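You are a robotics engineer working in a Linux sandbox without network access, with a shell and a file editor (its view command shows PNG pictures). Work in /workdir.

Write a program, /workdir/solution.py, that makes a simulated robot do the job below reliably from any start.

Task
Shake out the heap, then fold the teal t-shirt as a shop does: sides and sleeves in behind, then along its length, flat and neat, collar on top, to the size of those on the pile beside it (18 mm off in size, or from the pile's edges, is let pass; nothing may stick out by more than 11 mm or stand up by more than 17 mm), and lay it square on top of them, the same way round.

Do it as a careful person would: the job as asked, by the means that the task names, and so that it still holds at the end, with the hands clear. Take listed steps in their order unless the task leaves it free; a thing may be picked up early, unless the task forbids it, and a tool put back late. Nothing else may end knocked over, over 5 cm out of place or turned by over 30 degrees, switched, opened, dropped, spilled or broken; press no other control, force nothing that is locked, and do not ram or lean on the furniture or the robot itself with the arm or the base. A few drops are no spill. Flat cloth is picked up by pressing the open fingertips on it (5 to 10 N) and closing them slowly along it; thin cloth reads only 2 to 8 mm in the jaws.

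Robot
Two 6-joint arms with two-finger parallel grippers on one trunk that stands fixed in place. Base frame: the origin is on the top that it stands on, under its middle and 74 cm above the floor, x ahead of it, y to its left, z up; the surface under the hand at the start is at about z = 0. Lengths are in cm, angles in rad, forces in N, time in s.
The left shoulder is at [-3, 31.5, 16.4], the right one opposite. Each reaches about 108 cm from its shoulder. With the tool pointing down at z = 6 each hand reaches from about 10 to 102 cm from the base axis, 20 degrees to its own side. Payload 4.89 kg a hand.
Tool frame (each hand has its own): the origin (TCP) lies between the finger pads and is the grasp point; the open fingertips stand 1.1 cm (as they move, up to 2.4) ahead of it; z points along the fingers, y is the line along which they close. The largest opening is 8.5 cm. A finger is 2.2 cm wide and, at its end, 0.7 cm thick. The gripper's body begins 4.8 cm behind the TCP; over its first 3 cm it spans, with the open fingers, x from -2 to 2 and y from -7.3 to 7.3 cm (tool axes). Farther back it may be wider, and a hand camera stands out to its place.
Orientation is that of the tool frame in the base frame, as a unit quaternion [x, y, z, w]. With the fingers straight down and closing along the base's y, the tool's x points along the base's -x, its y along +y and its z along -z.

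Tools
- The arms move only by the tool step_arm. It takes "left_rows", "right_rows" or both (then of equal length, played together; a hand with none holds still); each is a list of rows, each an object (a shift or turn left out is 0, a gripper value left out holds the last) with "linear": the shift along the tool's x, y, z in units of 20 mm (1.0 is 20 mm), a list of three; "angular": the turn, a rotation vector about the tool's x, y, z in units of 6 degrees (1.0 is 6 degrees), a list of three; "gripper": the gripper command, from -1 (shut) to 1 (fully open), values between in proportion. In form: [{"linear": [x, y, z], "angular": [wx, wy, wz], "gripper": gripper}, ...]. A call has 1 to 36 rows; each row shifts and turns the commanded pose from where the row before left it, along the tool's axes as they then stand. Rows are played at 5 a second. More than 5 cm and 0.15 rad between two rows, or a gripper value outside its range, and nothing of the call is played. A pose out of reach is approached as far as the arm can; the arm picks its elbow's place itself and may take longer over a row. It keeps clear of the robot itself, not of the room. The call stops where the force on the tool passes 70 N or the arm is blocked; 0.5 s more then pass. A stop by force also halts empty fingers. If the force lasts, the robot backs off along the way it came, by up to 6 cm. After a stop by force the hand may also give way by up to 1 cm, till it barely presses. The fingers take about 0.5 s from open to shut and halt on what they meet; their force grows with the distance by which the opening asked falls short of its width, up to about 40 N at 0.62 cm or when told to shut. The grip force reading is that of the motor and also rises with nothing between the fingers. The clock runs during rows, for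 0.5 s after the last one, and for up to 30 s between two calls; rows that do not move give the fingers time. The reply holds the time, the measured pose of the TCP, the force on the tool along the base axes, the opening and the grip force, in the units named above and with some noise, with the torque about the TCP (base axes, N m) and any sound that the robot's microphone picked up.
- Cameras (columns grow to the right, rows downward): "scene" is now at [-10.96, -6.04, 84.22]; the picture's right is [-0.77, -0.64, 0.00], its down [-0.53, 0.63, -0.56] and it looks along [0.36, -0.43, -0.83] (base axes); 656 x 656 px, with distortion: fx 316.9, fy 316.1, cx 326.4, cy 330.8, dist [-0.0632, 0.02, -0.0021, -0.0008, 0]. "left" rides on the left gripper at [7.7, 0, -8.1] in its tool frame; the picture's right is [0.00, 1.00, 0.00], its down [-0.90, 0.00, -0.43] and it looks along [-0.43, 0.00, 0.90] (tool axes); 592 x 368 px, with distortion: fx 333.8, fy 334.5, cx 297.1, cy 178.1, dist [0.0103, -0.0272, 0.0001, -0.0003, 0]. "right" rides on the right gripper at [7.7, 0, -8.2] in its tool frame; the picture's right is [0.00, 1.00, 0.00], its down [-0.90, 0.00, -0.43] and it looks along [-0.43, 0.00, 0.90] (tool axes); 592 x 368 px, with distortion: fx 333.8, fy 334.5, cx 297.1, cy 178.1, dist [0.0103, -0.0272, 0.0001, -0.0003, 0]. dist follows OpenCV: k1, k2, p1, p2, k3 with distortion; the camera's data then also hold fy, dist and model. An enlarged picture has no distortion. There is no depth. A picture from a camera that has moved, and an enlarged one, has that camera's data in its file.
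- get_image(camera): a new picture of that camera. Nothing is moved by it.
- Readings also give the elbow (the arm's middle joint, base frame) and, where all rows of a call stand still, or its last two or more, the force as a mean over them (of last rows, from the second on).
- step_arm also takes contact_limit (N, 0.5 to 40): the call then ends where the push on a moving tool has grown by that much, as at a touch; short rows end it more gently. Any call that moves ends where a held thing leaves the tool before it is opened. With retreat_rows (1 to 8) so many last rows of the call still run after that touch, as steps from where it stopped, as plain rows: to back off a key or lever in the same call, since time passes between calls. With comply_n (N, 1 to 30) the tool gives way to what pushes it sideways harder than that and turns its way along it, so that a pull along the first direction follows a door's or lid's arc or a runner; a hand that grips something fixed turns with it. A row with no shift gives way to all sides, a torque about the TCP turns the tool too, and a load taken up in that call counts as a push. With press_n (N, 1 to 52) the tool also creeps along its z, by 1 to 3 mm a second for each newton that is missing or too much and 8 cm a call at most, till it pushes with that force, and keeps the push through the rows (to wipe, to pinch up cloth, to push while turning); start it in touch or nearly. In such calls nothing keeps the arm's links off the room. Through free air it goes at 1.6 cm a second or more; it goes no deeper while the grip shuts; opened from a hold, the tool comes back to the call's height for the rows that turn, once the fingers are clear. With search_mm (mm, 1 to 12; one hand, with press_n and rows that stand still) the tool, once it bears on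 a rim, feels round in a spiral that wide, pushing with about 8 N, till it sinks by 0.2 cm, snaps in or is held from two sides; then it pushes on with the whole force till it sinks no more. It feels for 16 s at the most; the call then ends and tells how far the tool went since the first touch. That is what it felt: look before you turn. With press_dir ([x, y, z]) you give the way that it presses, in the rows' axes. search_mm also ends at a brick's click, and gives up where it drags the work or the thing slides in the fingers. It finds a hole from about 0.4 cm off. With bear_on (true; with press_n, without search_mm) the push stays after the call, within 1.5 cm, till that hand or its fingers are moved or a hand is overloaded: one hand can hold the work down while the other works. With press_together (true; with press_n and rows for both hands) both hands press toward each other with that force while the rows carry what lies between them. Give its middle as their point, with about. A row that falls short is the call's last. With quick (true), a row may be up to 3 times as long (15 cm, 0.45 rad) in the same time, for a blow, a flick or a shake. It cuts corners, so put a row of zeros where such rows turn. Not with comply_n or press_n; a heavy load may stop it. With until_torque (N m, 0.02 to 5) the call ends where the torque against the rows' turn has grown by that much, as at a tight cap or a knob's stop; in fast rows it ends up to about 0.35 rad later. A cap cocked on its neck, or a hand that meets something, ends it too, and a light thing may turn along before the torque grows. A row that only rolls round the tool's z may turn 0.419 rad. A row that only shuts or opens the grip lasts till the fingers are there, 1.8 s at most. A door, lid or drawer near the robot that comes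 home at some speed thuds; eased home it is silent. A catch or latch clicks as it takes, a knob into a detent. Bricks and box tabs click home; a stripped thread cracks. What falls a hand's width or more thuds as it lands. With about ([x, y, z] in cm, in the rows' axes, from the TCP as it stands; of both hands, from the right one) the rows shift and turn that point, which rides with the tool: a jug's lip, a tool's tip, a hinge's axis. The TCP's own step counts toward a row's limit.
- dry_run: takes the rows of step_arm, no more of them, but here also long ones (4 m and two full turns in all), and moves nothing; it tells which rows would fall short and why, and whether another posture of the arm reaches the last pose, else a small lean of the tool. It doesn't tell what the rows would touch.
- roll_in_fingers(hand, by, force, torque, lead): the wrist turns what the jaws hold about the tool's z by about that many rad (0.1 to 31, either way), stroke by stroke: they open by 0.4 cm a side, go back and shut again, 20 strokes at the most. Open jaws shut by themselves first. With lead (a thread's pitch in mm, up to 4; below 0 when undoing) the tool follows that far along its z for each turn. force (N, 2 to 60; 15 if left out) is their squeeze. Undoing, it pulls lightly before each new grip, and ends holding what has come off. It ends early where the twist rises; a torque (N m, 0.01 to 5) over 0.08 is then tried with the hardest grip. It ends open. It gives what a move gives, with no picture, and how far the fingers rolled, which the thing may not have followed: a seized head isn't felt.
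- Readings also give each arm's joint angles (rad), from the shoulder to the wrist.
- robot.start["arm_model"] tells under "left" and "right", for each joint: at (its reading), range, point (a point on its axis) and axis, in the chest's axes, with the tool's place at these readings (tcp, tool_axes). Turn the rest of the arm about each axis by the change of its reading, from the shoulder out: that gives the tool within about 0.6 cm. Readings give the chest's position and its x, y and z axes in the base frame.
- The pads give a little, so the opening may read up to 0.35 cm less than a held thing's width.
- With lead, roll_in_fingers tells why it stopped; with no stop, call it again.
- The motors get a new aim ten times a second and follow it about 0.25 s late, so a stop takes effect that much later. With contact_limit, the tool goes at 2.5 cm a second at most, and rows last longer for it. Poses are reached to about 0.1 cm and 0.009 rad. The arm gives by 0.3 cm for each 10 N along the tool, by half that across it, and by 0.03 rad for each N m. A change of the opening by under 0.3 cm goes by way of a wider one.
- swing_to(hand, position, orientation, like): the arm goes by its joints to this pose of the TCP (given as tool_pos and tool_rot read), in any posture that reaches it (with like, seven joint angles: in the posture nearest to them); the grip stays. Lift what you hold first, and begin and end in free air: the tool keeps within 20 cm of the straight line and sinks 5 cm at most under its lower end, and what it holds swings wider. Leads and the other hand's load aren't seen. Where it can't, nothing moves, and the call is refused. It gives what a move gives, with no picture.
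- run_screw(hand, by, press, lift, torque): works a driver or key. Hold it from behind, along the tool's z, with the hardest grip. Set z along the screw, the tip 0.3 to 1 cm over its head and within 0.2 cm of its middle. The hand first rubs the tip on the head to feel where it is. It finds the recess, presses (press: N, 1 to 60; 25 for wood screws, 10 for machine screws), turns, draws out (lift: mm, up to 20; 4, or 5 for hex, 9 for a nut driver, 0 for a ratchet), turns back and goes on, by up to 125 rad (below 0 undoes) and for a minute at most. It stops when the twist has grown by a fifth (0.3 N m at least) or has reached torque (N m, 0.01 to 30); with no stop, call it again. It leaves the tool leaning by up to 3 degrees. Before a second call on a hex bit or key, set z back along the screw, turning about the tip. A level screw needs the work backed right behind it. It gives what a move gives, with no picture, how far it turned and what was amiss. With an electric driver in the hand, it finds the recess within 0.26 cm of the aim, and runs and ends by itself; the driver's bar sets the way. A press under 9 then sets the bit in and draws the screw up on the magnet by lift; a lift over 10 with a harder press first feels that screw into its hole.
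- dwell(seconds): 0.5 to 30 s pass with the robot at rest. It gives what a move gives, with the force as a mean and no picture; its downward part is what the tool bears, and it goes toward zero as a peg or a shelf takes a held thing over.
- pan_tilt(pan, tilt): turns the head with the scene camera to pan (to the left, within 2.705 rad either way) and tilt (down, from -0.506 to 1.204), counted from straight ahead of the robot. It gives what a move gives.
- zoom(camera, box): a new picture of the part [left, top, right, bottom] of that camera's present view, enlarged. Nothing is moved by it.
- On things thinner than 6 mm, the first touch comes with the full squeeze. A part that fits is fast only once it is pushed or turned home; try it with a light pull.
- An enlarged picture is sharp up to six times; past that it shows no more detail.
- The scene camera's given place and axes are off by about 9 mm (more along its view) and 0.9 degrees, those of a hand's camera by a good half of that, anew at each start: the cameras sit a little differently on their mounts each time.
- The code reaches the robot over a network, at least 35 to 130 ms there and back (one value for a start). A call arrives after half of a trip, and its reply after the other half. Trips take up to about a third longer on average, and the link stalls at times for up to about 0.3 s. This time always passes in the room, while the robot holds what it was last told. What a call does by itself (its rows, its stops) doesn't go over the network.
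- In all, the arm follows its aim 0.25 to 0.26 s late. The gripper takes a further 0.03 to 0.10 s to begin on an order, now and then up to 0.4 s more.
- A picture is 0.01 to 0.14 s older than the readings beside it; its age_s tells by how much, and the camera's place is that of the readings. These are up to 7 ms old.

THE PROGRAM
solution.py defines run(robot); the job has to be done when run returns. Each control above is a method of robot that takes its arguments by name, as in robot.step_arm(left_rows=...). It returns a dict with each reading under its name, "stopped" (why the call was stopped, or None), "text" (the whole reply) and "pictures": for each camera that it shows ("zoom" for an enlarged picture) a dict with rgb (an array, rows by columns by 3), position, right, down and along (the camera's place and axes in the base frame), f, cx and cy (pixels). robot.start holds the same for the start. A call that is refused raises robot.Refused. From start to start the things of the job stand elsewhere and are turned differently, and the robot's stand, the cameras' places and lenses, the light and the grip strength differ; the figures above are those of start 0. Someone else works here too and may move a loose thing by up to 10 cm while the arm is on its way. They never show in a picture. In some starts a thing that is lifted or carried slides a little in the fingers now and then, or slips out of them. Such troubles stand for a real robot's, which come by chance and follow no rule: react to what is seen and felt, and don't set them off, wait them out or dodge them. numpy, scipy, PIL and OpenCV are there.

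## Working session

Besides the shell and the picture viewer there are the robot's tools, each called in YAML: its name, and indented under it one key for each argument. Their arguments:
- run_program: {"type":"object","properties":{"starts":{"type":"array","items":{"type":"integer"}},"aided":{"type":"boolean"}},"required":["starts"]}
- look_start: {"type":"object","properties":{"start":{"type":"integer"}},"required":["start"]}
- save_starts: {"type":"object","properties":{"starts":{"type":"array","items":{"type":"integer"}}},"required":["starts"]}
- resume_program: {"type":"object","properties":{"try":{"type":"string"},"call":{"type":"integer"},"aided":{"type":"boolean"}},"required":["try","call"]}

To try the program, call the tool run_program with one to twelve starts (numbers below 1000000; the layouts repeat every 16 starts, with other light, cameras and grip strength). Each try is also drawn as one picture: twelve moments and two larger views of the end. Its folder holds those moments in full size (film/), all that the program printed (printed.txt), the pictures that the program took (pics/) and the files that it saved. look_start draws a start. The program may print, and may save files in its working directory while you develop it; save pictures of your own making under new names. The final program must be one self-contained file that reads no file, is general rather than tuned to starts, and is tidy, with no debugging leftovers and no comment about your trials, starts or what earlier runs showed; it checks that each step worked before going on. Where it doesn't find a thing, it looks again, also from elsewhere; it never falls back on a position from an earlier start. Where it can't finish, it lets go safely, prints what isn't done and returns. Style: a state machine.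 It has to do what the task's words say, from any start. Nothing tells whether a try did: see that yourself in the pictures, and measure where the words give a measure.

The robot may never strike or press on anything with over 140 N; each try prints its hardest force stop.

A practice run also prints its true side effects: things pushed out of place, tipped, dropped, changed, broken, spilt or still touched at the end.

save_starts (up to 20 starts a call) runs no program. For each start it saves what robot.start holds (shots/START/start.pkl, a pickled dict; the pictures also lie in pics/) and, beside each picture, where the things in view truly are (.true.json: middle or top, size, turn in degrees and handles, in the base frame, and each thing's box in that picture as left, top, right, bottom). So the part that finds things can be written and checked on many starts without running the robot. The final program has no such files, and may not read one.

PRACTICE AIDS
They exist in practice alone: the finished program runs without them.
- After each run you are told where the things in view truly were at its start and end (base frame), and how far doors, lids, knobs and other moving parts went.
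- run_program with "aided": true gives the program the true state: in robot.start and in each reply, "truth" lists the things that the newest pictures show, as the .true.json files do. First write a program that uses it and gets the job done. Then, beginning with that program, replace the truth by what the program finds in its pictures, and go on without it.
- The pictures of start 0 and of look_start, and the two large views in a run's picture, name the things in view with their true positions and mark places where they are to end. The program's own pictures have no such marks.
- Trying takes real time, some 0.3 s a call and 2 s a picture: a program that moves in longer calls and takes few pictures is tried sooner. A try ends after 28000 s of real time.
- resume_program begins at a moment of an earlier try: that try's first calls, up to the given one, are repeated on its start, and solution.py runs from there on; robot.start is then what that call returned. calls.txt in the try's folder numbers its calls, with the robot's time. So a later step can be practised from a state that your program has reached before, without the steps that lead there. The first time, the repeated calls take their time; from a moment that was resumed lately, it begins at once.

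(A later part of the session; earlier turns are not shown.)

```bash
cd /workdir; cat dev/p2_skill.py
```

```text
# -------------------------------------------------------------------- skills

Grip = namedtuple("Grip", "xy out yaw bite lean", defaults=[(0, 0)])
PARK = {h: pose((46, SIDE[h] * 20), 42) for h in HANDS}
ASIDE = {h: pose((50, SIDE[h] * 30), 30) for h in HANDS}
GAP = 1.0
PILE_HEIGHT = 4.1


class Worker(Arms):
    """The moves that the job is made of."""

    def __init__(self, robot):
        super().__init__(robot)
        self.holding = set()
        self.misses = 0

    def leaning(self, hand, xy, z, yaw, radius=26, least=0):
        """A pose tipped about the jaws' line far enough to keep the wrist off its own base."""
        away = xy - self.base[hand]
        d = toward(yaw) * (1 if least or toward(yaw) @ away >= 0 else -1)
        tilt = next((t for t in range(least, 40) if np.linalg.norm(away + WRIST * np.sin(np.radians(t)) * d) >= radius), 40)
        return pose(xy, z, yaw, d * tilt)

    def off_mast(self, hand, xy):
        """The lean that keeps a gripper whose jaws close along x off the mast."""
        return SIDE[hand] * Y * np.clip(8 * (14.5 - np.linalg.norm(xy + X)), 0, 24)

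    def hovering(self, grips, z):
        return {h: self.with_room(h, self.leaning(h, np.minimum(g.xy, (self.wall - 9, 99)), z, g.yaw), 24)
                for h, g in grips.items()}

    def can_pinch(self, grips):
        """Whether the hands get at these grips, with some room to spare toward the other arm."""
        low = {h: self.leaning(h, g.xy - g.out + 2.5 * unit(self.base[OTHER[h]] - g.xy), 2, g.yaw) for h, g in grips.items()}
        for hand, grip in grips.items():
            own, other, mast = (np.linalg.norm(grip.xy - xy) for xy in (self.base[hand], self.base[OTHER[hand]], X))
            if own > 86 or other < 19 or mast < 10 or np.linalg.norm(low[hand][4:]) > 22 or grip.xy[0] > self.wall - 6:
                return False
        return self.reachable(self.hovering(grips, 14), low)

    def bite(self, least):
        """How far in from the edge to pinch: farther after each pinch that caught nothing."""
        return least + 0.7 * min(self.misses, 2)

    def grip_for(self, hand, xy, out, bite=2.6, later=0.0):
        """A grip across the edge, with the yaw that leaves the wrist and its camera most room, also for a later turn."""
        def cost(yaw):
            camera = xy - 10 * toward(yaw)
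            cramped = (camera[0] > self.wall - 3 or np.linalg.norm(camera - (1, 0)) < 9
                       or min(np.linalg.norm(camera - base) for base in self.base.values()) < 21)
            now = abs(self.bearing(hand, xy) - yaw)
            then = abs(self.bearing(hand, (36, SIDE[hand] * 16)) - yaw - later)
            return max(now, then) + 80 * cramped + 200 * (now > 168)

        return Grip(xy, out, min(jaw_yaw(out, 0) + np.array([-180, 0, 180]), key=cost), self.bite(bite))

    def park(self, places=PARK):
        low = [h for h in places if self.at[h][2] < 14]
        if low:
            self.fast({h: shifted(self.at[h], z=18 - self.at[h][2]) for h in low})
        self.fast(places, every(places, OPEN)).go()

    def with_room(self, hand, place, radius):
        """The pose swung about the point below it, by as little as gives the wrist and the elbow room."""
        d = self.roomward(hand, place[:2])
        for more in range(0, 41, 2):
            swung = shifted(place, place[2] * np.radians(more) * d, lean=more * d)
            wrist = swung[:2] + WRIST * np.sin(np.radians(swung[4:]))
            if np.linalg.norm(wrist - self.base[hand]) > radius and self.wall_lean(hand, swung)[0] <= 0:
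                break
        return swung

    def picture_from_above(self, hand, xy, yaw, tilt, height=30):
        d = toward(yaw)
        self.fast({hand: self.with_room(hand, pose(xy + 2 * d, height, yaw, tilt * d), 32)}, {hand: OPEN}).go()
        return self.picture(hand)

    def aim(self, hand, shirt, xy, z):
        """The shift that brings the known outline near xy onto what the hand's camera sees."""
        plan = Plan.around(xy, 13, 0.15)
        seen = see_shirt(self.picture(hand), plan, z)
        known = shirt.edge[np.linalg.norm(shirt.edge - xy, axis=1) < 7.5]
        if seen is None or plan.sample(seen.outside, xy[None])[0] > 5:
            raise Setback("the shirt is not under the hand")
        if len(known) < 10:
            return 0 * X
        shifts = Plan.around((0, 0), 4, 0.2).xy.reshape(-1, 2)
        misfit = np.minimum(abs(plan.sample(seen.outside, known[::2] + shifts[:, None])), 1.2).mean(1)
        best = (misfit + 0.01 * np.linalg.norm(shifts, axis=1)).argmin()
        note("aim", hand, shifts[best], misfit[best])
        if misfit[best] > 0.7:
            raise Setback("the shirt has moved")
        return shifts[best]

    def locate(self, grips, shirt, level=0.0, thickness=0.4, hover=14):
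        """Brings the hands over their grips and tells where their own cameras see these."""
        self.fast(self.hovering(grips, level + hover), every(grips, OPEN)).go()
        return {h: g.xy + self.aim(h, shirt, g.xy, level + thickness) for h, g in grips.items()}

    def pinch(self, grips, shirt, level=0.0, thickness=0.4, hover=14, press=8):
        """One finger presses on the cloth a bite from its edge, the other sweeps the edge up to it."""
        hands = list(grips)
        edges = self.locate(grips, shirt, level, thickness, hover)
        widths = {h: g.bite + GAP for h, g in grips.items()}
        for z, step in ((level + 3.5, 4.5), (level + min(thickness, 1.0) - 0.1, 2)):
            self.to({h: shifted(self.leaning(h, edges[h] + (GAP - widths[h] / 2) * g.out, z, g.yaw), lean=g.lean)
                     for h, g in grips.items()}, widths, step)
        self.go()
        self.by(hands, rows=3)
        self.by(hands, {h: (0.3 - widths[h]) / 2 * g.out for h, g in grips.items()}, grip=every(hands, 0), rows=2)
        self.holding.update(hands)
        self.by(hands).go(press_n=press)
        weak = [h for h in hands if self.reading[h + "_grip_force"] < 15]
        if weak:
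            self.by(hands, z=0.2, grip={h: self.reading[h + "_opening"] + 0.35 for h in weak})
            self.by(hands, z=0.2, grip=every(weak, 0), rows=2).go()
        self.misses += 1
        self.check_hold()
        self.misses = 0
        return edges

    def check_hold(self):
        for hand in self.holding:
            if self.reading[hand + "_opening"] < 0.1:
                raise Setback("the %s hand holds nothing" % hand)

    def release(self, ahead, comb=3.5):
        """Opens, then strokes the pinched edge flat with the inner finger before lifting off."""
        hands = list(ahead)
        self.go()
        self.check_hold()
        self.holding.difference_update(hands)
        self.by(hands, {h: 1.5 * ahead[h] for h in hands}, grip=every(hands, (0.6, 3.0)), rows=3).wait()
        room = {h: self.wall - 3.5 - self.at[h][0] if ahead[h][0] > 0 else self.at[h][0] - 7.3 for h in hands}
        strokes = {h: d * np.clip(room[h] / max(abs(d[0]), 0.01), 0, comb) for h, d in ahead.items()}
        self.by(hands, strokes, rows=2).by(hands, z=8).go()

    def pat(self, hand, xy, level):
        """Presses cloth down with the fingertips, in a row of four spots."""
        above = pose(xy, level + 5.5, -90 * SIDE[hand], self.off_mast(hand, xy))
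        self.fast({hand: shifted(above, z=10)}, {hand: 4.5})
        for offset in (-1.3, 1.3):
            self.to({hand: shifted(above, offset * X)}).go()
            self.by([hand], z=-6, step=1).go(contact_limit=7)
            self.by([hand], z=5)
        self.park()

    def shake(self, hands, amplitude):
        for _ in range(2):
            self.by(hands, z=-amplitude, step=15).wait().by(hands, z=amplitude, step=15).wait()
        self.wait().go()
        self.check_hold()

    def arc(self, ends, heights, rows, lean=0 * X):
        """Queues the path on which pinched cloth turns over a fold without dragging what lies flat."""
        starts = {h: self.at[h].copy() for h in ends}
        for s in np.linspace(0, 1, rows + 1)[1:]:
            goals = {}
            for hand, start in starts.items():
                way = ends[hand] - start[:2]
                rise = 0.39 * np.linalg.norm(way) * abs(np.sin(np.pi * s)) ** 1.2
                goals[hand] = pose(start[:2] + way * (0.7 * s + 0.15 * (1 - np.cos(np.pi * s))),
                                   start[2] + (heights[hand] - start[2]) * s + rise, start[3],
                                   start[4:] * (1 - s) ** 2 + lean * s)
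            self.to(goals, step=15)

    def pair(self):
        """Middle of the two hands, the turn of their line from the y axis, and their distance."""
        left, right = (self.at[h][:2] for h in HANDS)
        return (left + right) / 2, nearest(heading(left - right) - 90, 0), np.linalg.norm(left - right)

    def both(self, middle, z, turn=0.0, width=None, lean=(0, 0), yaws=None, step=10.0):
        """Queues a move of both hands as a pair; their yaws go along with their line unless given."""
        middle0, turn0, width0 = self.pair()
        starts = {h: self.at[h].copy() for h in HANDS}
        width = width or width0
        parts = max(1, int(np.ceil(abs(turn - turn0) / 18)))
        for s in np.linspace(0, 1, parts + 1)[1:]:
            half = toward(90 + turn0 + (turn - turn0) * s) * (width0 + (width - width0) * s) / 2
            goals = {}
            for hand, start in starts.items():
                end = pose((0, 0), z, yaws[hand] if yaws else start[3] + turn - turn0, lean)
                goal = start + (end - start) * s
                goal[:2] = middle0 + (middle - middle0) * s + SIDE[hand] * half
                bearing = self.bearing(hand, goal[:2])
                goal[3] = np.clip(goal[3], bearing - 165, bearing + 165)
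                goals[hand] = goal
            self.to(goals, step=step, turn=0.33)
        return self

    def on_tips(self, hand, xy, height, yaw, radius, least):
        """A leaning pose in which the lowest edges of the open fingertips are at this place."""
        place = self.leaning(hand, xy, 0, yaw, radius, least)
        tilt = np.radians(np.linalg.norm(place[4:]))
        return shifted(place, (1.1 * np.cos(tilt) - 1.3 * np.sin(tilt)) * toward(yaw),
                       height + 1.1 * np.sin(tilt) - 1.3 * np.cos(tilt))

    def follow(self, hand, path, place):
        """Takes the hand along a path of (xy, heading), in one call that gathers speed gently."""
        points = np.array([(*xy, angle) for xy, angle in path])
        along = np.r_[0, np.cumsum(np.linalg.norm(np.diff(points, axis=0) * (1, 1, 0.6), axis=1))]
        stations = np.cumsum([0.2, 0.4, 0.8, 1.3] + [max(2.2, along[-1] / 30)] * 30)
        for done in [*stations[stations < along[-1]], along[-1]]:
            x, y, angle = (np.interp(done, along, column) for column in points.T)
            self.to({hand: place(np.array([x, y]), angle)})
        self.go()

    def drag(self, hand, pile, path, d):
        """Slides the pile along a path of (centre, heading), pressing on it toward d of its middle."""
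        def over(centre, angle, height):
            yaw = heading(d) + angle - heading(pile.axis)
            place = self.on_tips(hand, centre + 5.5 * toward(yaw), height, yaw, 33, 15)
            return shifted(place, z=0.014 * np.linalg.norm(place[4:]))  # a leaning arm gives less

        def height():
            return self.at[hand][2] - over(*start, 0)[2]

        start = pile.centre, heading(pile.axis)
        self.fast({hand: over(*start, PILE_HEIGHT + 2.3)}, {hand: OPEN}).go()
        self.by([hand], z=-5.5, step=1).go(contact_limit=5)
        if height() < PILE_HEIGHT - 2.5:
            raise Setback("the pile is not under the hand")
        self.by([hand], rows=9).go(press_n=31)
        pressed = height() - 0.05
        self.follow(hand, [start, *path], lambda centre, angle: over(centre, angle, pressed))
        with suppress(Setback):
            self.by([hand], z=4, grip={hand: OPEN}).go()
        self.by([hand], z=PILE_HEIGHT + 6 - height()).go()

    def push(self, hand, path):
        """Pushes with both open fingertips just over the table, along a path of (xy, the way that they lean)."""
        def tips(xy, yaw, height):
            return self.on_tips(hand, xy, height, yaw, 25, 19)

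        start, yaw = path[0]
        behind = start + 2.5 * toward(yaw), yaw
        self.fast({hand: tips(*behind, 16)}, {hand: OPEN - 0.5}).to({hand: tips(*behind, 0.8)}).go()
        self.by([hand], z=-1.6, step=0.3).go(contact_limit=3)
        height = self.at[hand][2] - tips(*behind, 0)[2] + 0.15
        self.to({hand: tips(*behind, height)})
        self.follow(hand, [behind, *path], lambda xy, angle: tips(xy, angle, height))
        self.by([hand], 2 * toward(path[-1][1]), grip={hand: OPEN}).by([hand], z=14).go()

    def let_go(self, level):
        """Lowers whatever the hands still hold onto the table, opens them and lifts them clear."""
        self.rows = []
        self.at = {h: self.unloaded(h) for h in HANDS}
        loaded = [h for h in self.holding if self.reading[h + "_opening"] >= 0.1 and self.at[h][2] > level + 8]
        self.holding.clear()
        if len(loaded) == 2:
            self.both(np.array([38, 0]), self.at["left"][2], step=8).both(np.array([38, 0]), level + 5, step=8).go()
        elif loaded:
            self.to({h: pose(np.clip(self.at[h][:2], (30, -20), (self.wall - 14, 24)), level + 5, self.at[h][3])
                     for h in loaded}, step=8, turn=0.3).go()
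        with suppress(Setback):
            self.to(grip={h: 4.0 for h in HANDS if self.reading[h + "_opening"] < 4}, rows=3).by(HANDS, z=6).go()
        for hand in HANDS:
            with suppress(Setback):
                self.park({hand: PARK[hand]})
        self.park()
```

```bash
cd /workdir; cat dev/p1_see.py
```

```text
# -------------------------------------------------------------------- seeing

WOOD = np.array([0.24, -0.42])


def project(picture, points):
    ray = points - picture["position"]
    depth = ray @ picture["along"]
    seen = depth > 0.5 * np.linalg.norm(ray, axis=-1)
    x, y = (ray @ picture[axis] / np.where(seen, depth, 1e3) for axis in ("right", "down"))
    if picture.get("dist") is not None:
        k1, k2, p1, p2, k3 = picture["dist"]
        r = x * x + y * y
        scale = 1 + k1 * r + k2 * r ** 2 + k3 * r ** 3
        x, y = (x * scale + 2 * p1 * x * y + p2 * (r + 2 * x * x),
                y * scale + 2 * p2 * x * y + p1 * (r + 2 * y * y))
    pixels = np.stack([picture["f"] * x + picture["cx"], picture.get("fy", picture["f"]) * y + picture["cy"]], -1)
    return np.where(seen[..., None], pixels, -9).astype(np.float32)


class Plan:
    """A level grid onto which pictures are redrawn as if seen from straight above."""

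    def __init__(self, low, high, cell):
        self.low, self.cell = np.array(low, float), cell
        self.xy = np.stack(np.meshgrid(*(np.arange(a, b, cell) for a, b in zip(low, high)), indexing="ij"), -1)

    @classmethod
    def around(cls, xy, radius, cell):
        return cls(np.subtract(xy, radius), np.add(xy, radius + 1e-6), cell)

    def view(self, picture, z):
        pixels = project(picture, np.dstack([self.xy, np.full(self.xy.shape[:2], z)]))
        return cv2.remap(picture["rgb"], pixels[..., 0], pixels[..., 1], cv2.INTER_LINEAR)

    def sample(self, field, xy):
        return ndimage.map_coordinates(field, np.moveaxis((xy - self.low) / self.cell, -1, 0), order=1, mode="nearest")

    def distance(self, mask):
        """Distance to the mask's outline, below zero inside it."""
        inside, outside = (cv2.distanceTransform(m.astype(np.uint8), cv2.DIST_L2, cv2.DIST_MASK_PRECISE)
                           for m in (mask, ~mask))
        return np.clip(np.where(mask, 0.5 - inside, outside - 0.5) * self.cell, -99, 99)


def chroma(rgb, cast=(0.0, 0.0)):
    """Red and blue against green, on a log scale, and the green itself."""
    red, green, blue = np.moveaxis(cv2.GaussianBlur(rgb.astype(np.float32), (0, 0), 0.8) + 2, -1, 0)
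    return np.log(red / green) - cast[0], np.log(blue / green) - cast[1], green


def colour_cast(picture):
    """How far this camera's colours are off, judged by the wood in front of the robot."""
    red, blue, _ = chroma(Plan((15, -40), (54, 40), 0.5).view(picture, 0))
    wood = (red > 0.06) & (red < 0.42) & (blue < -0.2)
    return np.array([np.median(red[wood]), np.median(blue[wood])]) - WOOD if wood.sum() > 200 else np.zeros(2)


def morph(mask, operation, size):
    return cv2.morphologyEx(mask.astype(np.uint8), operation, np.ones((size, size), np.uint8)) > 0


def main_parts(mask):
    labels, count = ndimage.label(morph(mask, cv2.MORPH_OPEN, 3))
    sizes = np.bincount(labels.ravel())[1:]
    return np.isin(labels, 1 + np.flatnonzero(sizes > 0.08 * sizes.max())) if count else labels > 0


def colours(rgb, cast):
    """Masks of the teal shirt, of the yellow print on its front, of the pile's orange top and of bare wood."""
    red, blue, green = chroma(rgb, cast)
    teal = morph(main_parts((red + blue < -0.46) & (red < -0.3)), cv2.MORPH_DILATE, 5) & (red < -0.15)
    yellow = np.zeros_like(teal)
    if teal.any():
        bright = green > 1.18 * np.median(green[teal])
        labels, _ = ndimage.label(morph(bright & (blue < -0.64) & (red > -0.05) & (red < 0.38), cv2.MORPH_OPEN, 3))
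        yellow = np.isin(labels, labels[morph(teal, cv2.MORPH_DILATE, 7) & (labels > 0)])
        teal = ndimage.binary_fill_holes(morph(teal | yellow, cv2.MORPH_CLOSE, 5))
    orange = (red > 0.38) & (red - blue > 0.96) & ~teal
    if orange.any():
        orange = main_parts(orange & (red > np.percentile(red[orange], 70) - 0.14))
    return teal, yellow, ndimage.binary_fill_holes(orange), (red > 0.1) & (blue < -0.22) & ~teal & ~orange


class Patch:
    """What a picture shows of a thing, in plan. Its edge is the part of its outline that nothing hides."""

    def __init__(self, plan, mask, ground):
        self.plan, self.mask = plan, mask
        self.points = plan.xy[mask]
        self.area = len(self.points) * plan.cell ** 2
        self.centre = self.points.mean(0)
        self.outside = plan.distance(mask)
        self.off_ground = plan.distance(ground)
        contours = cv2.findContours(mask.astype(np.uint8), cv2.RETR_EXTERNAL, cv2.CHAIN_APPROX_NONE)[0]
        self.outline = np.vstack(contours)[:, 0, ::-1] * plan.cell + plan.low
        self.edge = self.outline[plan.sample(self.off_ground, self.outline) < 0.9]
        self.shown = len(self.edge) / len(self.outline)
        self.front = None

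    def reach(self, origin, d, offset):
        """The outline's farthest point along d, on the line that passes the origin at that offset."""
        across = unit(offset) if np.any(offset) else left_of(d)
        near = self.outline[abs((self.outline - origin - offset) @ across) < 1.1]
        if not len(near):
            raise Setback("the shirt is not where it was laid")
        return origin + offset + d * ((near - origin) @ d).max()

    def tip(self, d):
        """The outline's farthest point along d, and the way that it points."""
        along = self.outline @ d
        farthest = self.outline[along.argmax()]
        tip = self.outline[(along > along.max() - 0.4) & (np.linalg.norm(self.outline - farthest, axis=1) < 3)].mean(0)
        return tip, unit(tip - self.points[np.linalg.norm(self.points - tip, axis=1) < 6].mean(0))

    def corners(self):
        """Tips all round, with the share of their surroundings that the thing covers."""
        tips = [self.tip(toward(angle)) for angle in range(0, 360, 15)]
        return [(xy, out, (np.linalg.norm(self.points - xy, axis=1) < 5).sum() * self.plan.cell ** 2 / (25 * np.pi))
                for xy, out in tips]

    def side(self, origin, out, axis, span):
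        """A line through the outline on that side: its distance at the origin, its slope and the worst bulge."""
        stations = np.arange(*span, 1.5)
        distances = np.array([(self.reach(origin, out, axis * v) - origin) @ out for v in stations])
        undented = distances > np.percentile(distances, 70) - 2.2
        stations, distances = stations[undented], distances[undented]
        slope, distance = np.polyfit(stations, distances, 1)
        return distance, slope, (distances - distance - slope * stations).max()


def see_shirt(picture, plan, z=0.5):
    teal, yellow, orange, wood = colours(plan.view(picture, z), picture["cast"])
    if teal.sum() * plan.cell ** 2 < 8:
        return None
    shirt = Patch(plan, teal, wood | orange)
    if yellow.sum() * plan.cell ** 2 > 1.5:
        shirt.front = plan.xy[yellow].mean(0)
    return shirt


def see_pile(picture, plan, z):
    _, _, orange, wood = colours(plan.view(picture, z), picture["cast"])
    return Patch(plan, orange, wood) if orange.sum() * plan.cell ** 2 > 25 else None


def table_end(picture, origin, d, farthest):
    """How far from the origin the wood ends along d, or the farthest if it goes on."""
    steps = np.arange(0, farthest, 0.25)
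    xy = origin + steps[:, None, None] * d + np.arange(-14, 14, 0.5)[:, None] * left_of(d)
    pixels = project(picture, np.dstack([xy, np.zeros(xy.shape[:2])]))
    red, blue, _ = chroma(cv2.remap(picture["rgb"], pixels[..., 0], pixels[..., 1], cv2.INTER_LINEAR), picture["cast"])
    wood = ((red - blue > 0.54) & (red > 0.12)).mean(1) > 0.12
    ends = np.flatnonzero(morph(wood[:, None], cv2.MORPH_OPEN, 7))
    return steps[ends[-1]] if len(ends) else 0.0


class Box:
    """The rectangle that a folded piece fills; bulge tells how far anything sticks out of its sides."""

    def __init__(self, centre, axis, width, length, bulge=0.0):
        self.centre, self.axis, self.width, self.length, self.bulge = centre, axis, width, length, bulge

    @classmethod
    def fit(cls, patch, axis):
        """The rectangle whose axis lies nearest to the given one; a corner of the patch may be hidden."""
        def gaps(angle):
            outline = turned(patch.outline, -np.radians(angle))
            return np.minimum(abs(outline - np.percentile(outline, (4, 96), axis=0)[:, None]).min((0, 2)), 1).sum()

        centre, axis = patch.centre, toward(nearest(min(range(90), key=gaps), heading(axis), 90))
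        for _ in range(2):
            along, across = (patch.outline - centre) @ axis, (patch.outline - centre) @ left_of(axis)
            first, last = np.percentile(along, (1, 99))
            centre, length = centre + axis * (first + last) / 2, last - first
            left, right = (patch.side(centre, s * left_of(axis), axis, (-0.36 * length, 0.36 * length)) for s in (1, -1))
            bulge = max(across.max() - left[0], -across.min() - right[0])
            centre = centre + left_of(axis) * (left[0] - right[0]) / 2
            axis = unit(axis + left_of(axis) * (left[1] - right[1]) / 2)
        return cls(centre, axis, left[0] + right[0], length, bulge)

    @classmethod
    def mean(cls, boxes):
        parts = [np.mean([getattr(b, name) for b in boxes], 0) for name in ("centre", "axis", "width", "length", "bulge")]
        return cls(parts[0], unit(parts[1]), *parts[2:])

    def grown(self, rim):
        return Box(self.centre, self.axis, self.width + 2 * rim, self.length + 2 * rim, self.bulge)

    def moved(self, centre, axis):
        return Box(np.asarray(centre, float), axis, self.width, self.length)

    def beyond(self, xy):
        """How far points lie outside the rectangle; below zero inside it."""
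        offset = xy - self.centre
        return np.maximum(abs(offset @ self.axis) - self.length / 2, abs(offset @ left_of(self.axis)) - self.width / 2)

    def corners(self):
        return np.array([self.centre + (a * self.length * self.axis + b * self.width * left_of(self.axis)) / 2
                         for a in (1, -1) for b in (1, -1)])

    def __str__(self):
        return "%.1f x %.1f at (%.1f, %.1f) heading %.0f, bulge %.1f" % (
            self.width, self.length, *self.centre, heading(self.axis), self.bulge)


def collar_score(picture, patch, z):
    """How much more the seams of a collar show at a piece's forward end than at the other; above 1 if it is there."""
    box = Box.fit(patch, X)
    plan = Plan.around(box.centre, 18, 0.15)
    shade = np.log(chroma(plan.view(picture, z))[2])
    seams = np.minimum(abs(cv2.GaussianBlur(shade, (0, 0), 1.5) - cv2.GaussianBlur(shade, (0, 0), 5)), 0.04)
    along, across = (plan.xy - box.centre) @ box.axis, (plan.xy - box.centre) @ left_of(box.axis)
    ahead, behind = (seams[(abs(s * along - box.length / 2 + 5.5) < 3) & (abs(across) < 5)].mean() for s in (1, -1))
    return ahead / behind


def highest_hump(pictures, box, z):
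    """Where a folded piece stands up most over its general level and by how much, by the parallax of two views."""
    def blurred(image, sigma):
        return cv2.GaussianBlur(image, (0, 0), sigma)

    def grain(picture):
        shade = np.log(plan.view(picture, z).sum(-1, np.float32) + 6)
        fine = blurred(shade, 0.8) - blurred(shade, 4)
        return fine / np.sqrt(blurred(fine ** 2, 5) + 1e-6)

    def mismatch(shift):
        moved = cv2.warpAffine(second, np.c_[np.eye(2), -shift], second.shape[::-1], flags=cv2.INTER_CUBIC)
        return blurred((first - moved) ** 2, 5)

    plan = Plan.around(box.centre, 16, 0.12)
    inside = np.maximum(box.beyond(plan.xy), box.beyond(plan.xy + 3 * box.axis)) < -1.2
    first, second = map(grain, pictures)
    match = cv2.matchTemplate(second[45:-45, 45:-45], first[70:-70, 70:-70], cv2.TM_CCOEFF_NORMED)
    offset = np.array(cv2.minMaxLoc(match)[3]) - len(match) // 2
    here, there = (np.asarray(picture["position"]) for picture in pictures)
    parallax = (here - there)[1::-1] / (here[2] - z) / plan.cell
    steps = np.arange(-2.5, 3.5, 0.1)
    mismatches = np.array([mismatch(offset + step * parallax) for step in steps])
    heights = steps[mismatches.argmin(0)]
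    sure = inside & (mismatches.min(0) < 0.6 * np.median(mismatches, 0))
    rise = ndimage.grey_opening(np.where(sure, heights - np.median(heights[inside]), 0), 11)
    return plan.xy[np.unravel_index(blurred(rise, 8).argmax(), rise.shape)], rise.max()


# A t-shirt's outline about its middle: across, and from the hem toward the collar.
HEM, ARMPIT, CUFF_LOW, CUFF_TOP, NECK = np.array([[17.6, -23.9], [17.6, 5.4], [21.4, 4.6], [26.6, 14.2], [5.8, 24.2]])
HALF_OUTLINE = np.array([HEM, ARMPIT, CUFF_LOW, CUFF_TOP, NECK])
PATTERN = np.vstack([HALF_OUTLINE, [[0, 23.5]], HALF_OUTLINE[::-1] * (-1, 1)])
PATTERN_RIM = np.vstack([np.linspace(a, b, max(1, round(np.linalg.norm(b - a) / 3)), endpoint=False)
                         for a, b in zip(PATTERN, np.roll(PATTERN, -1, 0))])
PATTERN_PLAN = Plan.around((0, 0), 70, 0.2)
PATTERN_DISTANCE = PATTERN_PLAN.distance(cv2.fillPoly(
    np.zeros(PATTERN_PLAN.xy.shape[:2], np.uint8),
    [np.round((PATTERN - PATTERN_PLAN.low)[:, ::-1] / PATTERN_PLAN.cell).astype(np.int32)], 1) > 0)
PRINT = np.array([[0, 7.0]])
ROLL = 0.8
# Places to hold it by: the corner, the point on the edge beside it, and the way out of the cloth there.
HANDLES = {
    "hem": (HEM, HEM - 1.9 * X, -Y),
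    "side": (HEM, HEM + 2 * Y, X),
    "cuff": (CUFF_TOP, CUFF_TOP + 2 * unit(CUFF_LOW - CUFF_TOP), unit(CUFF_TOP - NECK)),
}


def laid(lie, uv):
    """Where pattern points come to lie, and how far they are on the unfolded side of the fold.

    A lie is x, y, turn (rad), the fold's normal (rad) and the fold's distance from the origin.
    """
    lie = np.asarray(lie)[..., None, :]
    normal = turned(X, lie[..., 3])
    xy = turned(uv, lie[..., 2]) + lie[..., :2]
    depth = (xy * normal).sum(-1) - lie[..., 4]
    return xy - 2 * np.minimum(depth, 0)[..., None] * normal, depth


def layers(lie, xy):
    """Distances of table points from the part that lies as it is, from the part folded over, and from the fold."""
    lie = np.asarray(lie)[..., None, :]
    normal = turned(X, lie[..., 3])
    depth = (xy * normal).sum(-1) - lie[..., 4]
    kept, folded = (PATTERN_PLAN.sample(PATTERN_DISTANCE, turned(p - lie[..., :2], -lie[..., 2]))
                    for p in (xy, xy - 2 * depth[..., None] * normal))
    return kept, folded, depth


def misfits(lie, shirt, edge):
    kept, folded, depth = layers(lie, edge)
    rim, rim_depth = laid(lie, PATTERN_RIM)
    in_view = (shirt.plan.sample(shirt.off_ground, rim) < 1.5) & (abs(rim_depth) > 1.5)
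    parts = [np.maximum(np.minimum(kept, folded), ROLL - depth),
             np.maximum(shirt.plan.sample(shirt.outside, rim), 0) * in_view]
    if shirt.front is not None:
        stray = np.linalg.norm(laid(lie, PRINT)[0] - shirt.front, axis=-1)
        parts.append(np.repeat(np.maximum(stray - 4.5, 0), len(edge) // 8, -1))
    return np.concatenate(parts, -1)


def fit_lies(shirt):
    """The flat lie and the once-folded lie that explain the outline best, each with its misfit."""
    edge = shirt.edge[np.linspace(0, len(shirt.edge) - 1, 110).astype(int)]
    turns = np.radians(np.arange(0, 360, 12))

    def cost(lie, points):
        return np.mean(np.sqrt(1 + np.minimum(misfits(lie, shirt, points) ** 2, 64)) - 1, -1)

    def refined(lie, free):
        steps = np.diag([0.1, 0.1, 0.004, 0.002, 0.1])[:free]

        def slopes(x):
            ahead, behind = (misfits(np.r_[x, lie[free:]] + s * steps, shirt, edge) for s in (1, -1))
            return ((ahead - behind) / (2 * steps.sum(1)[:, None])).T

        x = optimize.least_squares(lambda x: misfits(np.r_[x, lie[free:]], shirt, edge), lie[:free], slopes,
                                   loss="soft_l1", x_scale=[1, 1, 0.04, 0.04, 1][:free], max_nfev=25).x
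        return cost(np.r_[x, lie[free:]], edge), np.r_[x, lie[free:]]

    def best(guesses, count, free):
        chosen = []
        for lie in guesses[np.argsort(cost(guesses, edge[::3]))[:60]]:
            if len(chosen) < count and all(abs(nearest(lie[2] - c[2], 0, 2 * np.pi)) > 0.3 for c in chosen):
                chosen.append(lie)
        return [refined(lie, free) for lie in chosen]

    flat = best(np.array([[*shirt.centre, turn, 0, -200] for turn in turns]), 2, 3)
    folded = []
    hull = cv2.approxPolyDP(cv2.convexHull(shirt.outline.astype(np.float32)), 1.2, True)[:, 0].astype(float)
    for a, b in sorted(zip(hull, np.roll(hull, -1, 0)), key=lambda ends: -np.linalg.norm(ends[1] - ends[0]))[:3]:
        along = unit(b - a)
        normal = left_of(along) * np.sign(left_of(along) @ (shirt.centre - a))
        foot = a + along * (along @ (shirt.centre - a))
        folded += best(np.array([[*(foot + along * i + normal * j), turn, np.radians(heading(normal)), normal @ a - ROLL]
                                 for i in range(-9, 10, 3) for j in range(0, 25, 3) for turn in turns]), 4, 5)
    return [min(fits, key=lambda fit: fit[0]) for fits in (flat, folded)]


def body_frame(shirt, lie):
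    """Middle of a flat shirt and the way to its collar, going by the body alone, since sleeves lie as they like."""
    def distances(x, points):
        return PATTERN_PLAN.sample(PATTERN_DISTANCE, turned(points - x[:2], -x[2]))

    x = lie[:3]
    for _ in range(3):
        u, v = turned(shirt.edge - x[:2], -x[2]).T
        body = shirt.edge[((v > -19) & (v < 3)) | ((abs(v) > 17) & (abs(u) < 14))]
        x = optimize.least_squares(distances, x, "3-point", loss="soft_l1", f_scale=0.3, x_scale=[1, 1, 0.05],
                                   args=(body,)).x
    return x[:2], turned(Y, x[2])


def find_handle(shirt, lie, name, mirror, inset=0.0):
    """The point on the outline at a handle and the way out there; None if other cloth lies over or under it."""
    corner, point, out = (np.multiply(v, (mirror, 1)) for v in HANDLES[name])
    point = point + inset * unit(point - corner)
    (corner, point, inner, deep), depth = laid(lie, np.array([corner, point, point - out, point - 4 * out]))
    if abs(depth[1]) < 7:
        along = left_of(turned(X, lie[3]))
        tip, out = shirt.tip(along * np.sign(along @ (point - shirt.centre)))
        return (tip, out) if np.linalg.norm(tip - point) < 9 else None
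    kept, folded, _ = layers(lie, np.array([point, deep]))
    near = shirt.outline[np.linalg.norm(shirt.outline - point, axis=1) < (3 if inset else 6.5)]
    if (folded if depth[1] > 0 else kept).min() < 0.5 or len(near) < 8:
        return None
    out = unit(point - inner)
    if not inset:
        point = point + near[(near @ unit(out + unit(corner - point))).argmax()] - corner
    ahead = near[abs((near - point) @ left_of(out)) < 0.8]
    return point + out * ((ahead - point) @ out).max(initial=0), out


def hem_direction(shirt):
    """The way to an end of the outline that is as wide and as square as a hem; None if there is no such end."""
    rim = np.array([(0, u) for u in range(-15, 16, 3)] + [(-v, s * HEM[0]) for s in (1, -1) for v in range(3, 22, 3)])

    def misfit(angle):
        along, across = turned(shirt.outline, -np.radians(angle)).T
        near = across[along > along.max() - 8]
        middle = np.array([along.max() - 0.4, (near.max() + near.min()) / 2])
        return abs(shirt.plan.sample(shirt.outside, turned(middle + rim, np.radians(angle)))).mean()

    angle = min(range(0, 360, 2), key=misfit)
    return toward(angle) if misfit(angle) < 0.9 else None


def hem_handles(shirt, d):
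    """Handles beside the two corners at the outline's end toward d; none unless these are a hem's width apart."""
    corners = [shirt.tip(unit(d + 0.7 * s * left_of(d)))[0] for s in (1, -1)]
    if not 24 < np.linalg.norm(corners[0] - corners[1]) < 39:
        return []
    handles = []
    for corner, other in zip(corners, corners[::-1]):
        ring = shirt.outline[abs(np.linalg.norm(shirt.outline - corner, axis=1) - 7) < 0.5]
        along = unit(ring[(ring @ unit(other - corner)).argmax()] - corner)
        out = left_of(along) * np.sign(left_of(along) @ d)
        near = shirt.outline[np.linalg.norm(shirt.outline - corner, axis=1) < 4]
        point = corner + 1.9 * along
        handles.append((point + out * ((near - point) @ out)[abs((near - point) @ along) < 0.8].max(initial=0), out))
    return handles


def handle_pairs(shirt, lie, rough_lie):
    """Named pairs of handles to hang the shirt by, the most promising first; a covered handle is None."""
    if rough_lie is not None:
        d = -turned(Y, rough_lie[2])
    else:
        d = hem_direction(shirt) if lie is None else None
    end = [] if d is None else hem_handles(shirt, d)
    if lie is None:
        return [("hem", *end)] if end else []
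    hem, side, cuff = ([find_handle(shirt, lie, name, mirror) for mirror in (1, -1)] for name in ("hem", "side", "cuff"))
    beside = [spot or find_handle(shirt, lie, "hem", mirror, 3.5) or find_handle(shirt, lie, "hem", mirror, 7)
              for spot, mirror in zip(hem, (1, -1))]
    sides = sorted(zip(side, cuff), key=lambda pair: sum(spot[0][0] for spot in pair if spot))
    return [("hem", *hem), ("hem", *(end or [None])), ("cuff", *cuff), *(("side", *pair) for pair in sides), ("hem", *beside)]
```

```bash
cd /workdir; cat dev/t12.py; python3 dev/t12.py 032 2>&1 | tail -30; cat dev/t13.py; python3 dev/t13.py 032 2>&1 | tail -16
```

```text
import re,sys,glob,numpy as np
np.set_printoptions(precision=1,suppress=True,sign=' ',floatmode='fixed')
def box(l):
    m=re.search(r'([\d.]+) x ([\d.]+) at \(([-\d.]+), ([-\d.]+)\) heading ([-\d]+)',l); return np.array(list(map(float,m.groups())))
def hands(l):
    return np.array([list(map(float,re.match(r' ?(\S+) (\S+) (\S+) F (\S+) (\S+) (\S+)',p).groups())) for p in l.split('|')[1:]])
def tr(l): return np.array(eval(re.search(r'\[[^]]*\]',l).group()))[:2]
def rot(v,a): a=np.radians(a); return np.array([[np.cos(a),-np.sin(a)],[np.sin(a),np.cos(a)]])@v
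for d in sorted(sum((glob.glob('runs/%s_*'%r) for r in sys.argv[1:]),[])):
    L=open(d+'/log.txt').read().split('\n')
    for i in [k for k,l in enumerate(L) if re.match(r'>> \d+ s: stack$',l)]:
        B,A=L[:i][::-1],L[i:]
        f=lambda S,k:next((l for l in S if k in l),None)
        if not f(A,'on the pile:'): continue
        piece,pile,top=box(f(B,'folded shirt:')),box(f(B,'>>   pile:')),box(f(A,'on the pile:'))
        j=next(k for k,l in enumerate(A) if 'stack<run' in l); h0=hands(f(A[:j][::-1],'pinch<stack')); h1=hands(f(A,'release<stack'))
        a=lambda h:np.degrees(np.arctan2(*(h[0,:2]-h[1,:2])[::-1]))
        sw=a(h1)-a(h0); pred=h1[:,:2].mean(0)+rot(piece[2:4]-h0[:,:2].mean(0),sw)
        s=''
        if f(B,'T measure folded orang'):
            p0,p1=tr(f(B,'T measure folded orang')),tr(f(A,'T measure folded orang')); s='pile moved %s true off %s'%(p1-p0,top[2:4]-pile[2:4]-(p1-p0))
        print(d[5:].replace('start','').ljust(8),'plan off',pred-pile[2:4],'resid',top[2:4]-pred,'dL %.1f dW %.1f dA %d'%(top[1]-piece[1],top[0]-piece[0],top[4]-pile[4]),'Fz',h1[:,5],s)
032_186  plan off [-0.7 -0.3] resid [-1.3 -0.5] dL 0.1 dW 0.6 dA -4 Fz [ 3.2  3.0] pile moved [-0.9 -0.1] true off [-1.1 -0.7]
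032_187  plan off [ 0.1 -0.4] resid [ 0.7  0.3] dL 1.1 dW 0.2 dA 4 Fz [ 5.3  1.3] pile moved [ 0.0  0.0] true off [ 0.8 -0.1]
032_86   plan off [ 0.1 -0.3] resid [-0.7 -0.5] dL -0.4 dW 0.2 dA -2 Fz [ 3.0  2.2] pile moved [ 0.0  0.0] true off [-0.6 -0.8]
032_87   plan off [-0.2  0.1] resid [-0.1 -0.2] dL 0.6 dW 0.6 dA 0 Fz [ 7.2  0.8] pile moved [-0.5 -0.1] true off [ 0.2  0.0]
032_88   plan off [-0.5 -0.6] resid [-0.6 -0.4] dL 0.1 dW 0.8 dA -2 Fz [ 2.1  1.8] pile moved [-0.8 -0.1] true off [-0.3 -0.9]
032_89   plan off [-0.1  0.3] resid [ 0.6  0.4] dL 1.3 dW 1.4 dA 2 Fz [ 1.7  2.9] pile moved [ 0.0  0.0] true off [ 0.5  0.7]
032_92   plan off [ 0.1 -0.0] resid [ 0.0  0.3] dL 0.4 dW 0.5 dA 2 Fz [ 4.0  5.9] pile moved [ 0.0 -0.1] true off [ 0.1  0.4]
032_93   plan off [ 0.1 -0.1] resid [-0.2  0.2] dL 0.1 dW 0.4 dA 1 Fz [ 1.6  3.3] pile moved [-0.2  0.0] true off [ 0.1  0.1]
032_94   plan off [-0.5 -0.1] resid [-0.1  0.3] dL 0.8 dW 0.7 dA 2 Fz [ 1.7  3.1] pile moved [ 0.0  0.0] true off [-0.6  0.2]
032_97   plan off [ 0.6  0.3] resid [ 0.4 -0.6] dL -0.6 dW 0.7 dA -2 Fz [ 1.2  4.2] pile moved [-0.7  0.1] true off [ 1.7 -0.4]
032_99   plan off [ 0.4  0.0] resid [ 0.6  0.4] dL 0.2 dW 0.5 dA 2 Fz [ 3.4  0.9] pile moved [ 0.0  0.0] true off [ 1.0  0.4]
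import re,sys,glob,pickle,os,numpy as np
sys.path.insert(0,'/workdir'); os.chdir('/tmp')
from solution import *
import builtins; print=builtins.print
np.set_printoptions(precision=1,suppress=True,sign=' ',floatmode='fixed')
def box(l):
    m=re.search(r'([\d.]+) x ([\d.]+) at \(([-\d.]+), ([-\d.]+)\) heading ([-\d]+)',l); return np.array(list(map(float,m.groups())))
def tr(l): return np.array(eval(re.search(r'\[[^]]*\]',l).group()))[:2]
R=[]
for d in sorted(sum((glob.glob('/workdir/runs/%s_*'%r) for r in sys.argv[1:]),[])):
    L=open(d+'/log.txt').read().split('\n')
    for i in [k for k,l in enumerate(L) if re.match(r'>> \d+ s: stack$',l)]:
        B,A=L[:i][::-1],L[i:]
        f=lambda S,k:next((l for l in S if k in l),None)
        if not f(A,'on the pile:'): continue
        piece,pile,top=box(f(B,'folded shirt:')),box(f(B,'>>   pile:')),box(f(A,'on the pile:'))
        p0,p1=tr(f(B,'T measure folded orang')),tr(f(A,'T measure folded orang'))
        C=glob.glob(d+'/*overview_s.pkl')+glob.glob(d+'/*inspect_s.pkl')
        if not C: continue
        ref=pickle.load(open(C[0],'rb'))
        load=lambda k:dict(ref,rgb=cv2.imread(d+'/'+f(A,k).split()[1]+'.jpg')[...,::-1].copy())
        before,rel=load('overview_s'),load('stack_release')
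        pb=Box.fit(see_pile(before,TABLE,3.1),X); ax=toward(pile[4])
        def ends(p,k,z,half):
            plan=Plan.around(pb.centre,22,0.15); m=colours(plan.view(p,z),p['cast'])[k]
            o=plan.xy[m]-pb.centre; al,ac=o@ax,o@left_of(ax); al=al[abs(ac)<half]; return al.min(),al.max()
        on0=ends(before,2,3.1,6)[0]; on1=ends(rel,2,3.1,6)[0]; tn,tf=ends(rel,0,5.3,6)
        off=(top[2:4]-pile[2:4])@ax; far,near=off+(top[1]-pile[1])/2,off-(top[1]-pile[1])/2
        R.append((tn,tf,near,far,on1-on0,(p1-p0)[0],pb.length))
        print(d[14:].replace('start','').ljust(8),'pile L %.1f'%pb.length,'shift seen %.1f true %.1f'%(on1-on0,(p1-p0)[0]),'| near seen %.1f final %.1f | far seen %.1f final %.1f'%(tn+pb.length/2,near,tf-pb.length/2,far))
R=np.array(R); tn,tf,near,far,s,st,Lp=R.T
print('near',(near-tn-Lp/2).mean(),(near-tn-Lp/2).std(),near.std(),'far',(far-tf+Lp/2).mean(),(far-tf+Lp/2).std(),far.std(),'shift',(st-s).mean(),(st-s).std())
c=(near+far)/2; e=c-(tn+tf)/2; print('centre',c.std(),e.mean(),e.std(),'true',(c-st).std(),(e-st+s).mean(),(e-st+s).std())
032_186  pile L 23.5 shift seen -0.2 true -0.9 | near seen 1.4 final -1.7 | far seen 0.2 final -2.3
032_187  pile L 23.4 shift seen 0.0 true 0.0 | near seen 2.6 final 0.7 | far seen 2.5 final 1.0
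032_86   pile L 23.5 shift seen 0.0 true 0.0 | near seen 2.5 final -0.9 | far seen 1.9 final -0.4
032_87   pile L 23.8 shift seen -0.6 true -0.5 | near seen 1.8 final -0.6 | far seen 0.8 final -0.1
032_88   pile L 23.8 shift seen -0.8 true -0.8 | near seen 1.7 final -1.4 | far seen 1.4 final -0.9
032_89   pile L 23.2 shift seen -0.0 true 0.0 | near seen 2.6 final 0.2 | far seen 1.7 final 0.9
032_92   pile L 23.5 shift seen -0.0 true 0.0 | near seen 3.1 final 0.0 | far seen 2.1 final 0.2
032_93   pile L 23.8 shift seen -0.2 true -0.2 | near seen 1.7 final -0.3 | far seen 2.0 final 0.1
032_94   pile L 23.6 shift seen 0.0 true 0.0 | near seen 2.1 final -0.6 | far seen 1.9 final -0.7
032_97   pile L 23.2 shift seen -0.8 true -0.7 | near seen 2.3 final 0.9 | far seen 2.1 final 1.0
032_99   pile L 23.5 shift seen 0.0 true 0.0 | near seen 2.1 final 1.1 | far seen 2.1 final 1.0
near -2.4058980212234737 0.7114222214063123 0.8647578686003761 far -1.7130266859465386 0.6212035513990359 0.9753946532505335 shift -0.04835196142321976 0.19640673612649132
centre 0.9043588409795716 -2.0594623535850065 0.6123968110997478 true 0.7820876703793136 -2.0111103921617866 0.5502158258653937
```

```bash
cd /workdir; ls runs | grep ^032; for s in 88 186 97 87; do echo == $s; grep -A22 '>> .*: stack' runs/032_start$s/log.txt | cut -c1-190 | head -26; done
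```

```text
032_start186
032_start187
032_start86
032_start87
032_start88
032_start89
032_start92
032_start93
032_start94
032_start96
032_start97
032_start99
== 88
>> 280 s: stack
   pic 054_overview_s #176
#177 locate<pinch t 281.6 r2608 | 41.8 8.0 13.8 F 0.2 -0.4 0.7 o8.54 g0 | 42.2 -8.8 14.3 F -0.7 0.0 0.1 o8.5 g0
   pic 055_aim_l #178
  - aim left [0.  2.2] 0.09
   pic 056_aim_r #179
  - aim right [0.  1.4] 0.10
#180 pinch<stack t 283.6 r2626 | 43.1 9.7 1.0 F 0.2 0.0 0.7 o3.92 g0 | 43.0 -7.1 1.0 F -0.1 -0.3 1.2 o3.93 g0
#181 pinch<stack t 285.4 r2672 | 44.9 9.7 0.7 F -3.4 0.2 8.5 o0.64 g25 | 44.8 -7.1 0.7 F -3.6 1.0 10.1 o0.61 g25
   pic 057_stack_pinch_s #182
#183 stack<run t 288.8 r2783 | 26.7 8.6 10.9 F 0.5 -0.5 0.5 o0.64 g25 | 27.0 -8.0 10.9 F -0.2 -0.1 -0.2 o0.52 g25
   pic 058_stack_stack_s #184
#185 release<stack t 291.0 r2846 | 16.9 8.5 5.4 F 1.6 0.0 2.1 o0.64 g26 | 16.9 -8.4 5.4 F 1.5 0.8 1.8 o0.52 g25
   pic 059_stack_release_s #186
#187 release<stack t 293.5 r2889 | 13.4 8.5 13.6 F 0.1 0.4 -0.4 o3.04 g0 | 13.2 -8.3 13.1 F -0.4 0.6 0.1 o3.02 g0
#188 park<stack t 295.4 r2893 | 46.4 20.0 42.2 F -0.6 0.5 0.4 o8.52 g0 | 46.1 -19.7 41.9 F -0.8 -0.4 0.3 o8.52 g0
>> 295 s: check_stack
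#189 picture_from_above<measure t 297.4 r2894 | 49.5 30.0 30.1 F -0.6 1.3 0.0 o8.52 g0 | 26.2 -2.1 36.4 F -0.9 0.6 -0.4 o8.52 g0
   pic 060_above_r #190
#191 picture_from_above<measure t 300.2 r2898 | 26.4 2.1 36.0 F 0.5 0.1 -0.3 o8.52 g0
   pic 061_above_r #192
  T measure teal t-shirt [24.3,-0.6,5.3] [[36.6,8.6,4.6],[14.1,10.0,5.0],[13.0,-10.4,4.9],[36.5,-9.9,5.3]] 8.1
  T measure folded orang [25.6,0.2,3.1] [21.5,24.4,2.1] -90.0 0 [2.1,4.1]
== 186
>> 252 s: stack
   pic 048_overview_s #158
#159 locate<pinch t 253.5 r2523 | 37.0 8.8 14.1 F -0.3 -0.4 -0.5 o8.48 g0 | 36.9 -6.6 14.0 F 0.2 1.0 0.1 o8.48 g0
   pic 049_aim_l #160
  - aim left [0.2 0.2] 0.08
   pic 050_aim_r #161
  - aim right [-0.6 -0.4] 0.11
#162 pinch<stack t 255.6 r2542 | 37.7 9.0 0.9 F -0.2 0.0 1.6 o3.95 g0 | 37.3 -6.9 1.1 F 0.5 -0.4 0.5 o3.92 g0
#163 pinch<stack t 257.4 r2583 | 39.5 9.1 0.7 F -2.6 -0.3 9.4 o0.86 g21 | 39.2 -6.8 0.8 F 1.1 0.1 9.6 o0.7 g21
   pic 051_stack_pinch_s #164
#165 stack<run t 260.8 r2666 | 22.1 7.5 11.0 F 0.5 0.6 -0.6 o0.7 g21 | 21.8 -8.5 10.7 F 0.0 1.6 0.7 o0.68 g21
   pic 052_stack_stack_s #166
#167 release<stack t 263.0 r2725 | 12.3 7.0 5.2 F 1.4 -0.7 3.2 o0.7 g21 | 11.7 -8.9 5.4 F 2.4 0.3 3.0 o0.68 g21
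   pic 053_stack_release_s #168
#169 release<stack t 265.5 r2782 | 8.6 7.0 13.1 F -0.4 0.3 -0.5 o3.0 g0 | 7.9 -9.1 13.4 F -1.6 0.5 0.2 o2.97 g0
#170 park<stack t 267.7 r2784 | 45.7 19.6 41.6 F 0.6 1.3 -0.6 o8.52 g0 | 45.9 -20.4 42.0 F 0.4 1.3 -0.3 o8.53 g0
>> 268 s: check_stack
#171 picture_from_above<measure t 269.8 r2786 | 49.6 29.7 29.9 F 0.4 0.1 0.9 o8.52 g0 | 26.2 2.6 36.1 F -1.3 0.4 0.4 o8.53 g0
   pic 054_above_r #172
#173 picture_from_above<measure t 272.6 r2789 | 21.0 1.6 35.8 F 0.0 -0.2 0.5 o8.53 g0
   pic 055_above_r #174
  T measure teal t-shirt [18.6,-1.5,5.3] [[8.1,8.2,5.1],[7.3,-11.0,5.6],[29.9,-11.8,3.7],[30.9,7.4,4.6]] 7.7
  T measure folded orang [20.3,-0.4,3.1] [21.5,24.4,2.1] -89.0 0 [2.1,4.1]
== 97
>> 239 s: stack
   pic 047_overview_s #148
#149 locate<pinch t 241.2 r2239 | 41.3 8.6 14.0 F -0.3 -0.1 0.0 o8.51 g0 | 41.9 -7.9 13.9 F 0.0 -0.1 -0.5 o8.51 g0
   pic 048_aim_l #150
  - aim left [-1.2  0.8] 0.10
   pic 049_aim_r #151
  - aim right [-1.   0.4] 0.10
#152 pinch<stack t 243.2 r2255 | 40.8 9.5 0.9 F -0.7 0.7 2.2 o3.94 g0 | 41.7 -7.2 0.9 F 0.6 -0.7 1.6 o3.96 g0
#153 pinch<stack t 245.0 r2303 | 42.5 9.5 0.7 F -3.8 -0.7 9.9 o0.34 g41 | 43.4 -7.1 0.9 F -2.8 0.4 13.1 o0.55 g41
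   pic 050_stack_pinch_s #154
#155 stack<run t 248.4 r2434 | 25.0 9.0 10.9 F 0.7 -1.0 -0.4 o0.33 g40 | 26.0 -8.1 11.0 F 0.0 0.7 0.1 o0.5 g41
   pic 051_stack_stack_s #156
#157 release<stack t 250.6 r2515 | 15.2 8.7 5.5 F 0.8 -0.8 1.2 o0.33 g41 | 16.0 -8.1 5.4 F 2.1 -0.7 4.2 o0.49 g41
   pic 052_stack_release_s #158
#159 release<stack t 253.0 r2566 | 11.5 8.6 13.4 F 0.1 0.2 0.1 o2.99 g0 | 12.2 -8.3 13.1 F 0.7 0.8 -0.8 o3.04 g0
#160 park<stack t 254.8 r2571 | 46.1 19.6 41.9 F 0.1 -0.3 0.3 o8.53 g0 | 45.7 -20.1 42.1 F 0.8 1.1 -0.3 o8.51 g0
>> 255 s: check_stack
#161 picture_from_above<measure t 256.9 r2574 | 50.0 29.7 29.9 F -0.5 -0.1 -0.3 o8.47 g0 | 24.5 -2.0 35.9 F -0.2 -0.4 -0.5 o8.51 g0
   pic 053_above_r #162
#163 picture_from_above<measure t 259.6 r2577 | 24.9 2.4 36.1 F 0.8 0.0 0.1 o8.51 g0
   pic 054_above_r #164
  T measure teal t-shirt [24.9,0.0,5.3] [[34.5,10.5,5.8],[14.1,10.3,5.1],[13.9,-10.2,4.6],[36.4,-10.0,4.1]] 7.6
  T measure folded orang [23.9,0.4,3.1] [21.5,24.4,2.1] -91.0 0 [2.1,4.1]
== 87
>> 201 s: stack
   pic 042_overview_s #131
#132 locate<pinch t 202.8 r1859 | 44.5 6.1 14.1 F 0.0 0.9 0.0 o8.52 g0 | 44.4 -10.5 13.9 F 0.1 0.3 0.0 o8.51 g0
   pic 043_aim_l #133
  - aim left [-1.8  1. ] 0.10
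   pic 044_aim_r #134
  - aim right [-2.   0.8] 0.08
#135 pinch<stack t 204.7 r1890 | 43.8 6.8 1.1 F 0.2 -0.3 3.2 o3.93 g1 | 43.6 -9.9 0.9 F -0.5 -0.3 1.6 o3.9 g0
#136 pinch<stack t 206.5 r1958 | 45.5 6.9 0.9 F -2.9 -0.5 9.2 o0.57 g41 | 45.4 -9.7 0.8 F -2.7 -0.8 10.7 o0.52 g40
   pic 045_stack_pinch_s #137
#138 stack<run t 209.9 r2051 | 27.8 4.4 10.9 F -0.1 -0.7 -1.0 o0.57 g41 | 27.9 -12.2 11.0 F 0.1 0.6 -0.2 o0.49 g41
   pic 046_stack_stack_s #139
#140 release<stack t 212.1 r2112 | 18.0 3.5 5.5 F 3.8 -0.2 7.2 o0.57 g41 | 17.8 -13.1 5.5 F 0.0 -0.3 0.8 o0.49 g40
   pic 047_stack_release_s #141
#142 release<stack t 214.5 r2178 | 14.4 3.4 13.3 F 0.3 0.2 0.6 o2.96 g0 | 14.1 -13.6 13.5 F 0.3 0.5 -0.9 o2.97 g0
#143 park<stack t 217.3 r2182 | 46.1 19.9 42.3 F -0.4 0.1 0.0 o8.46 g0 | 45.7 -20.1 41.9 F -0.2 -0.2 0.7 o8.52 g0
>> 217 s: check_stack
#144 picture_from_above<measure t 219.3 r2183 | 49.6 30.5 29.5 F 0.9 -0.1 -0.2 o8.54 g0 | 26.5 -6.2 36.1 F 0.8 0.0 0.4 o8.52 g0
   pic 048_above_r #145
#146 picture_from_above<measure t 222.1 r2187 | 26.8 -1.9 36.2 F 0.1 0.3 0.3 o8.52 g0
   pic 049_above_r #147
  T measure teal t-shirt [25.0,-3.5,5.5] [[38.3,6.2,4.6],[14.4,5.3,5.0],[14.9,-14.0,5.3],[38.4,-12.8,4.6]] 7.6
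  T measure folded orang [26.0,-3.6,3.1] [21.5,24.4,2.1] -85.0 0 [2.1,4.1]
```

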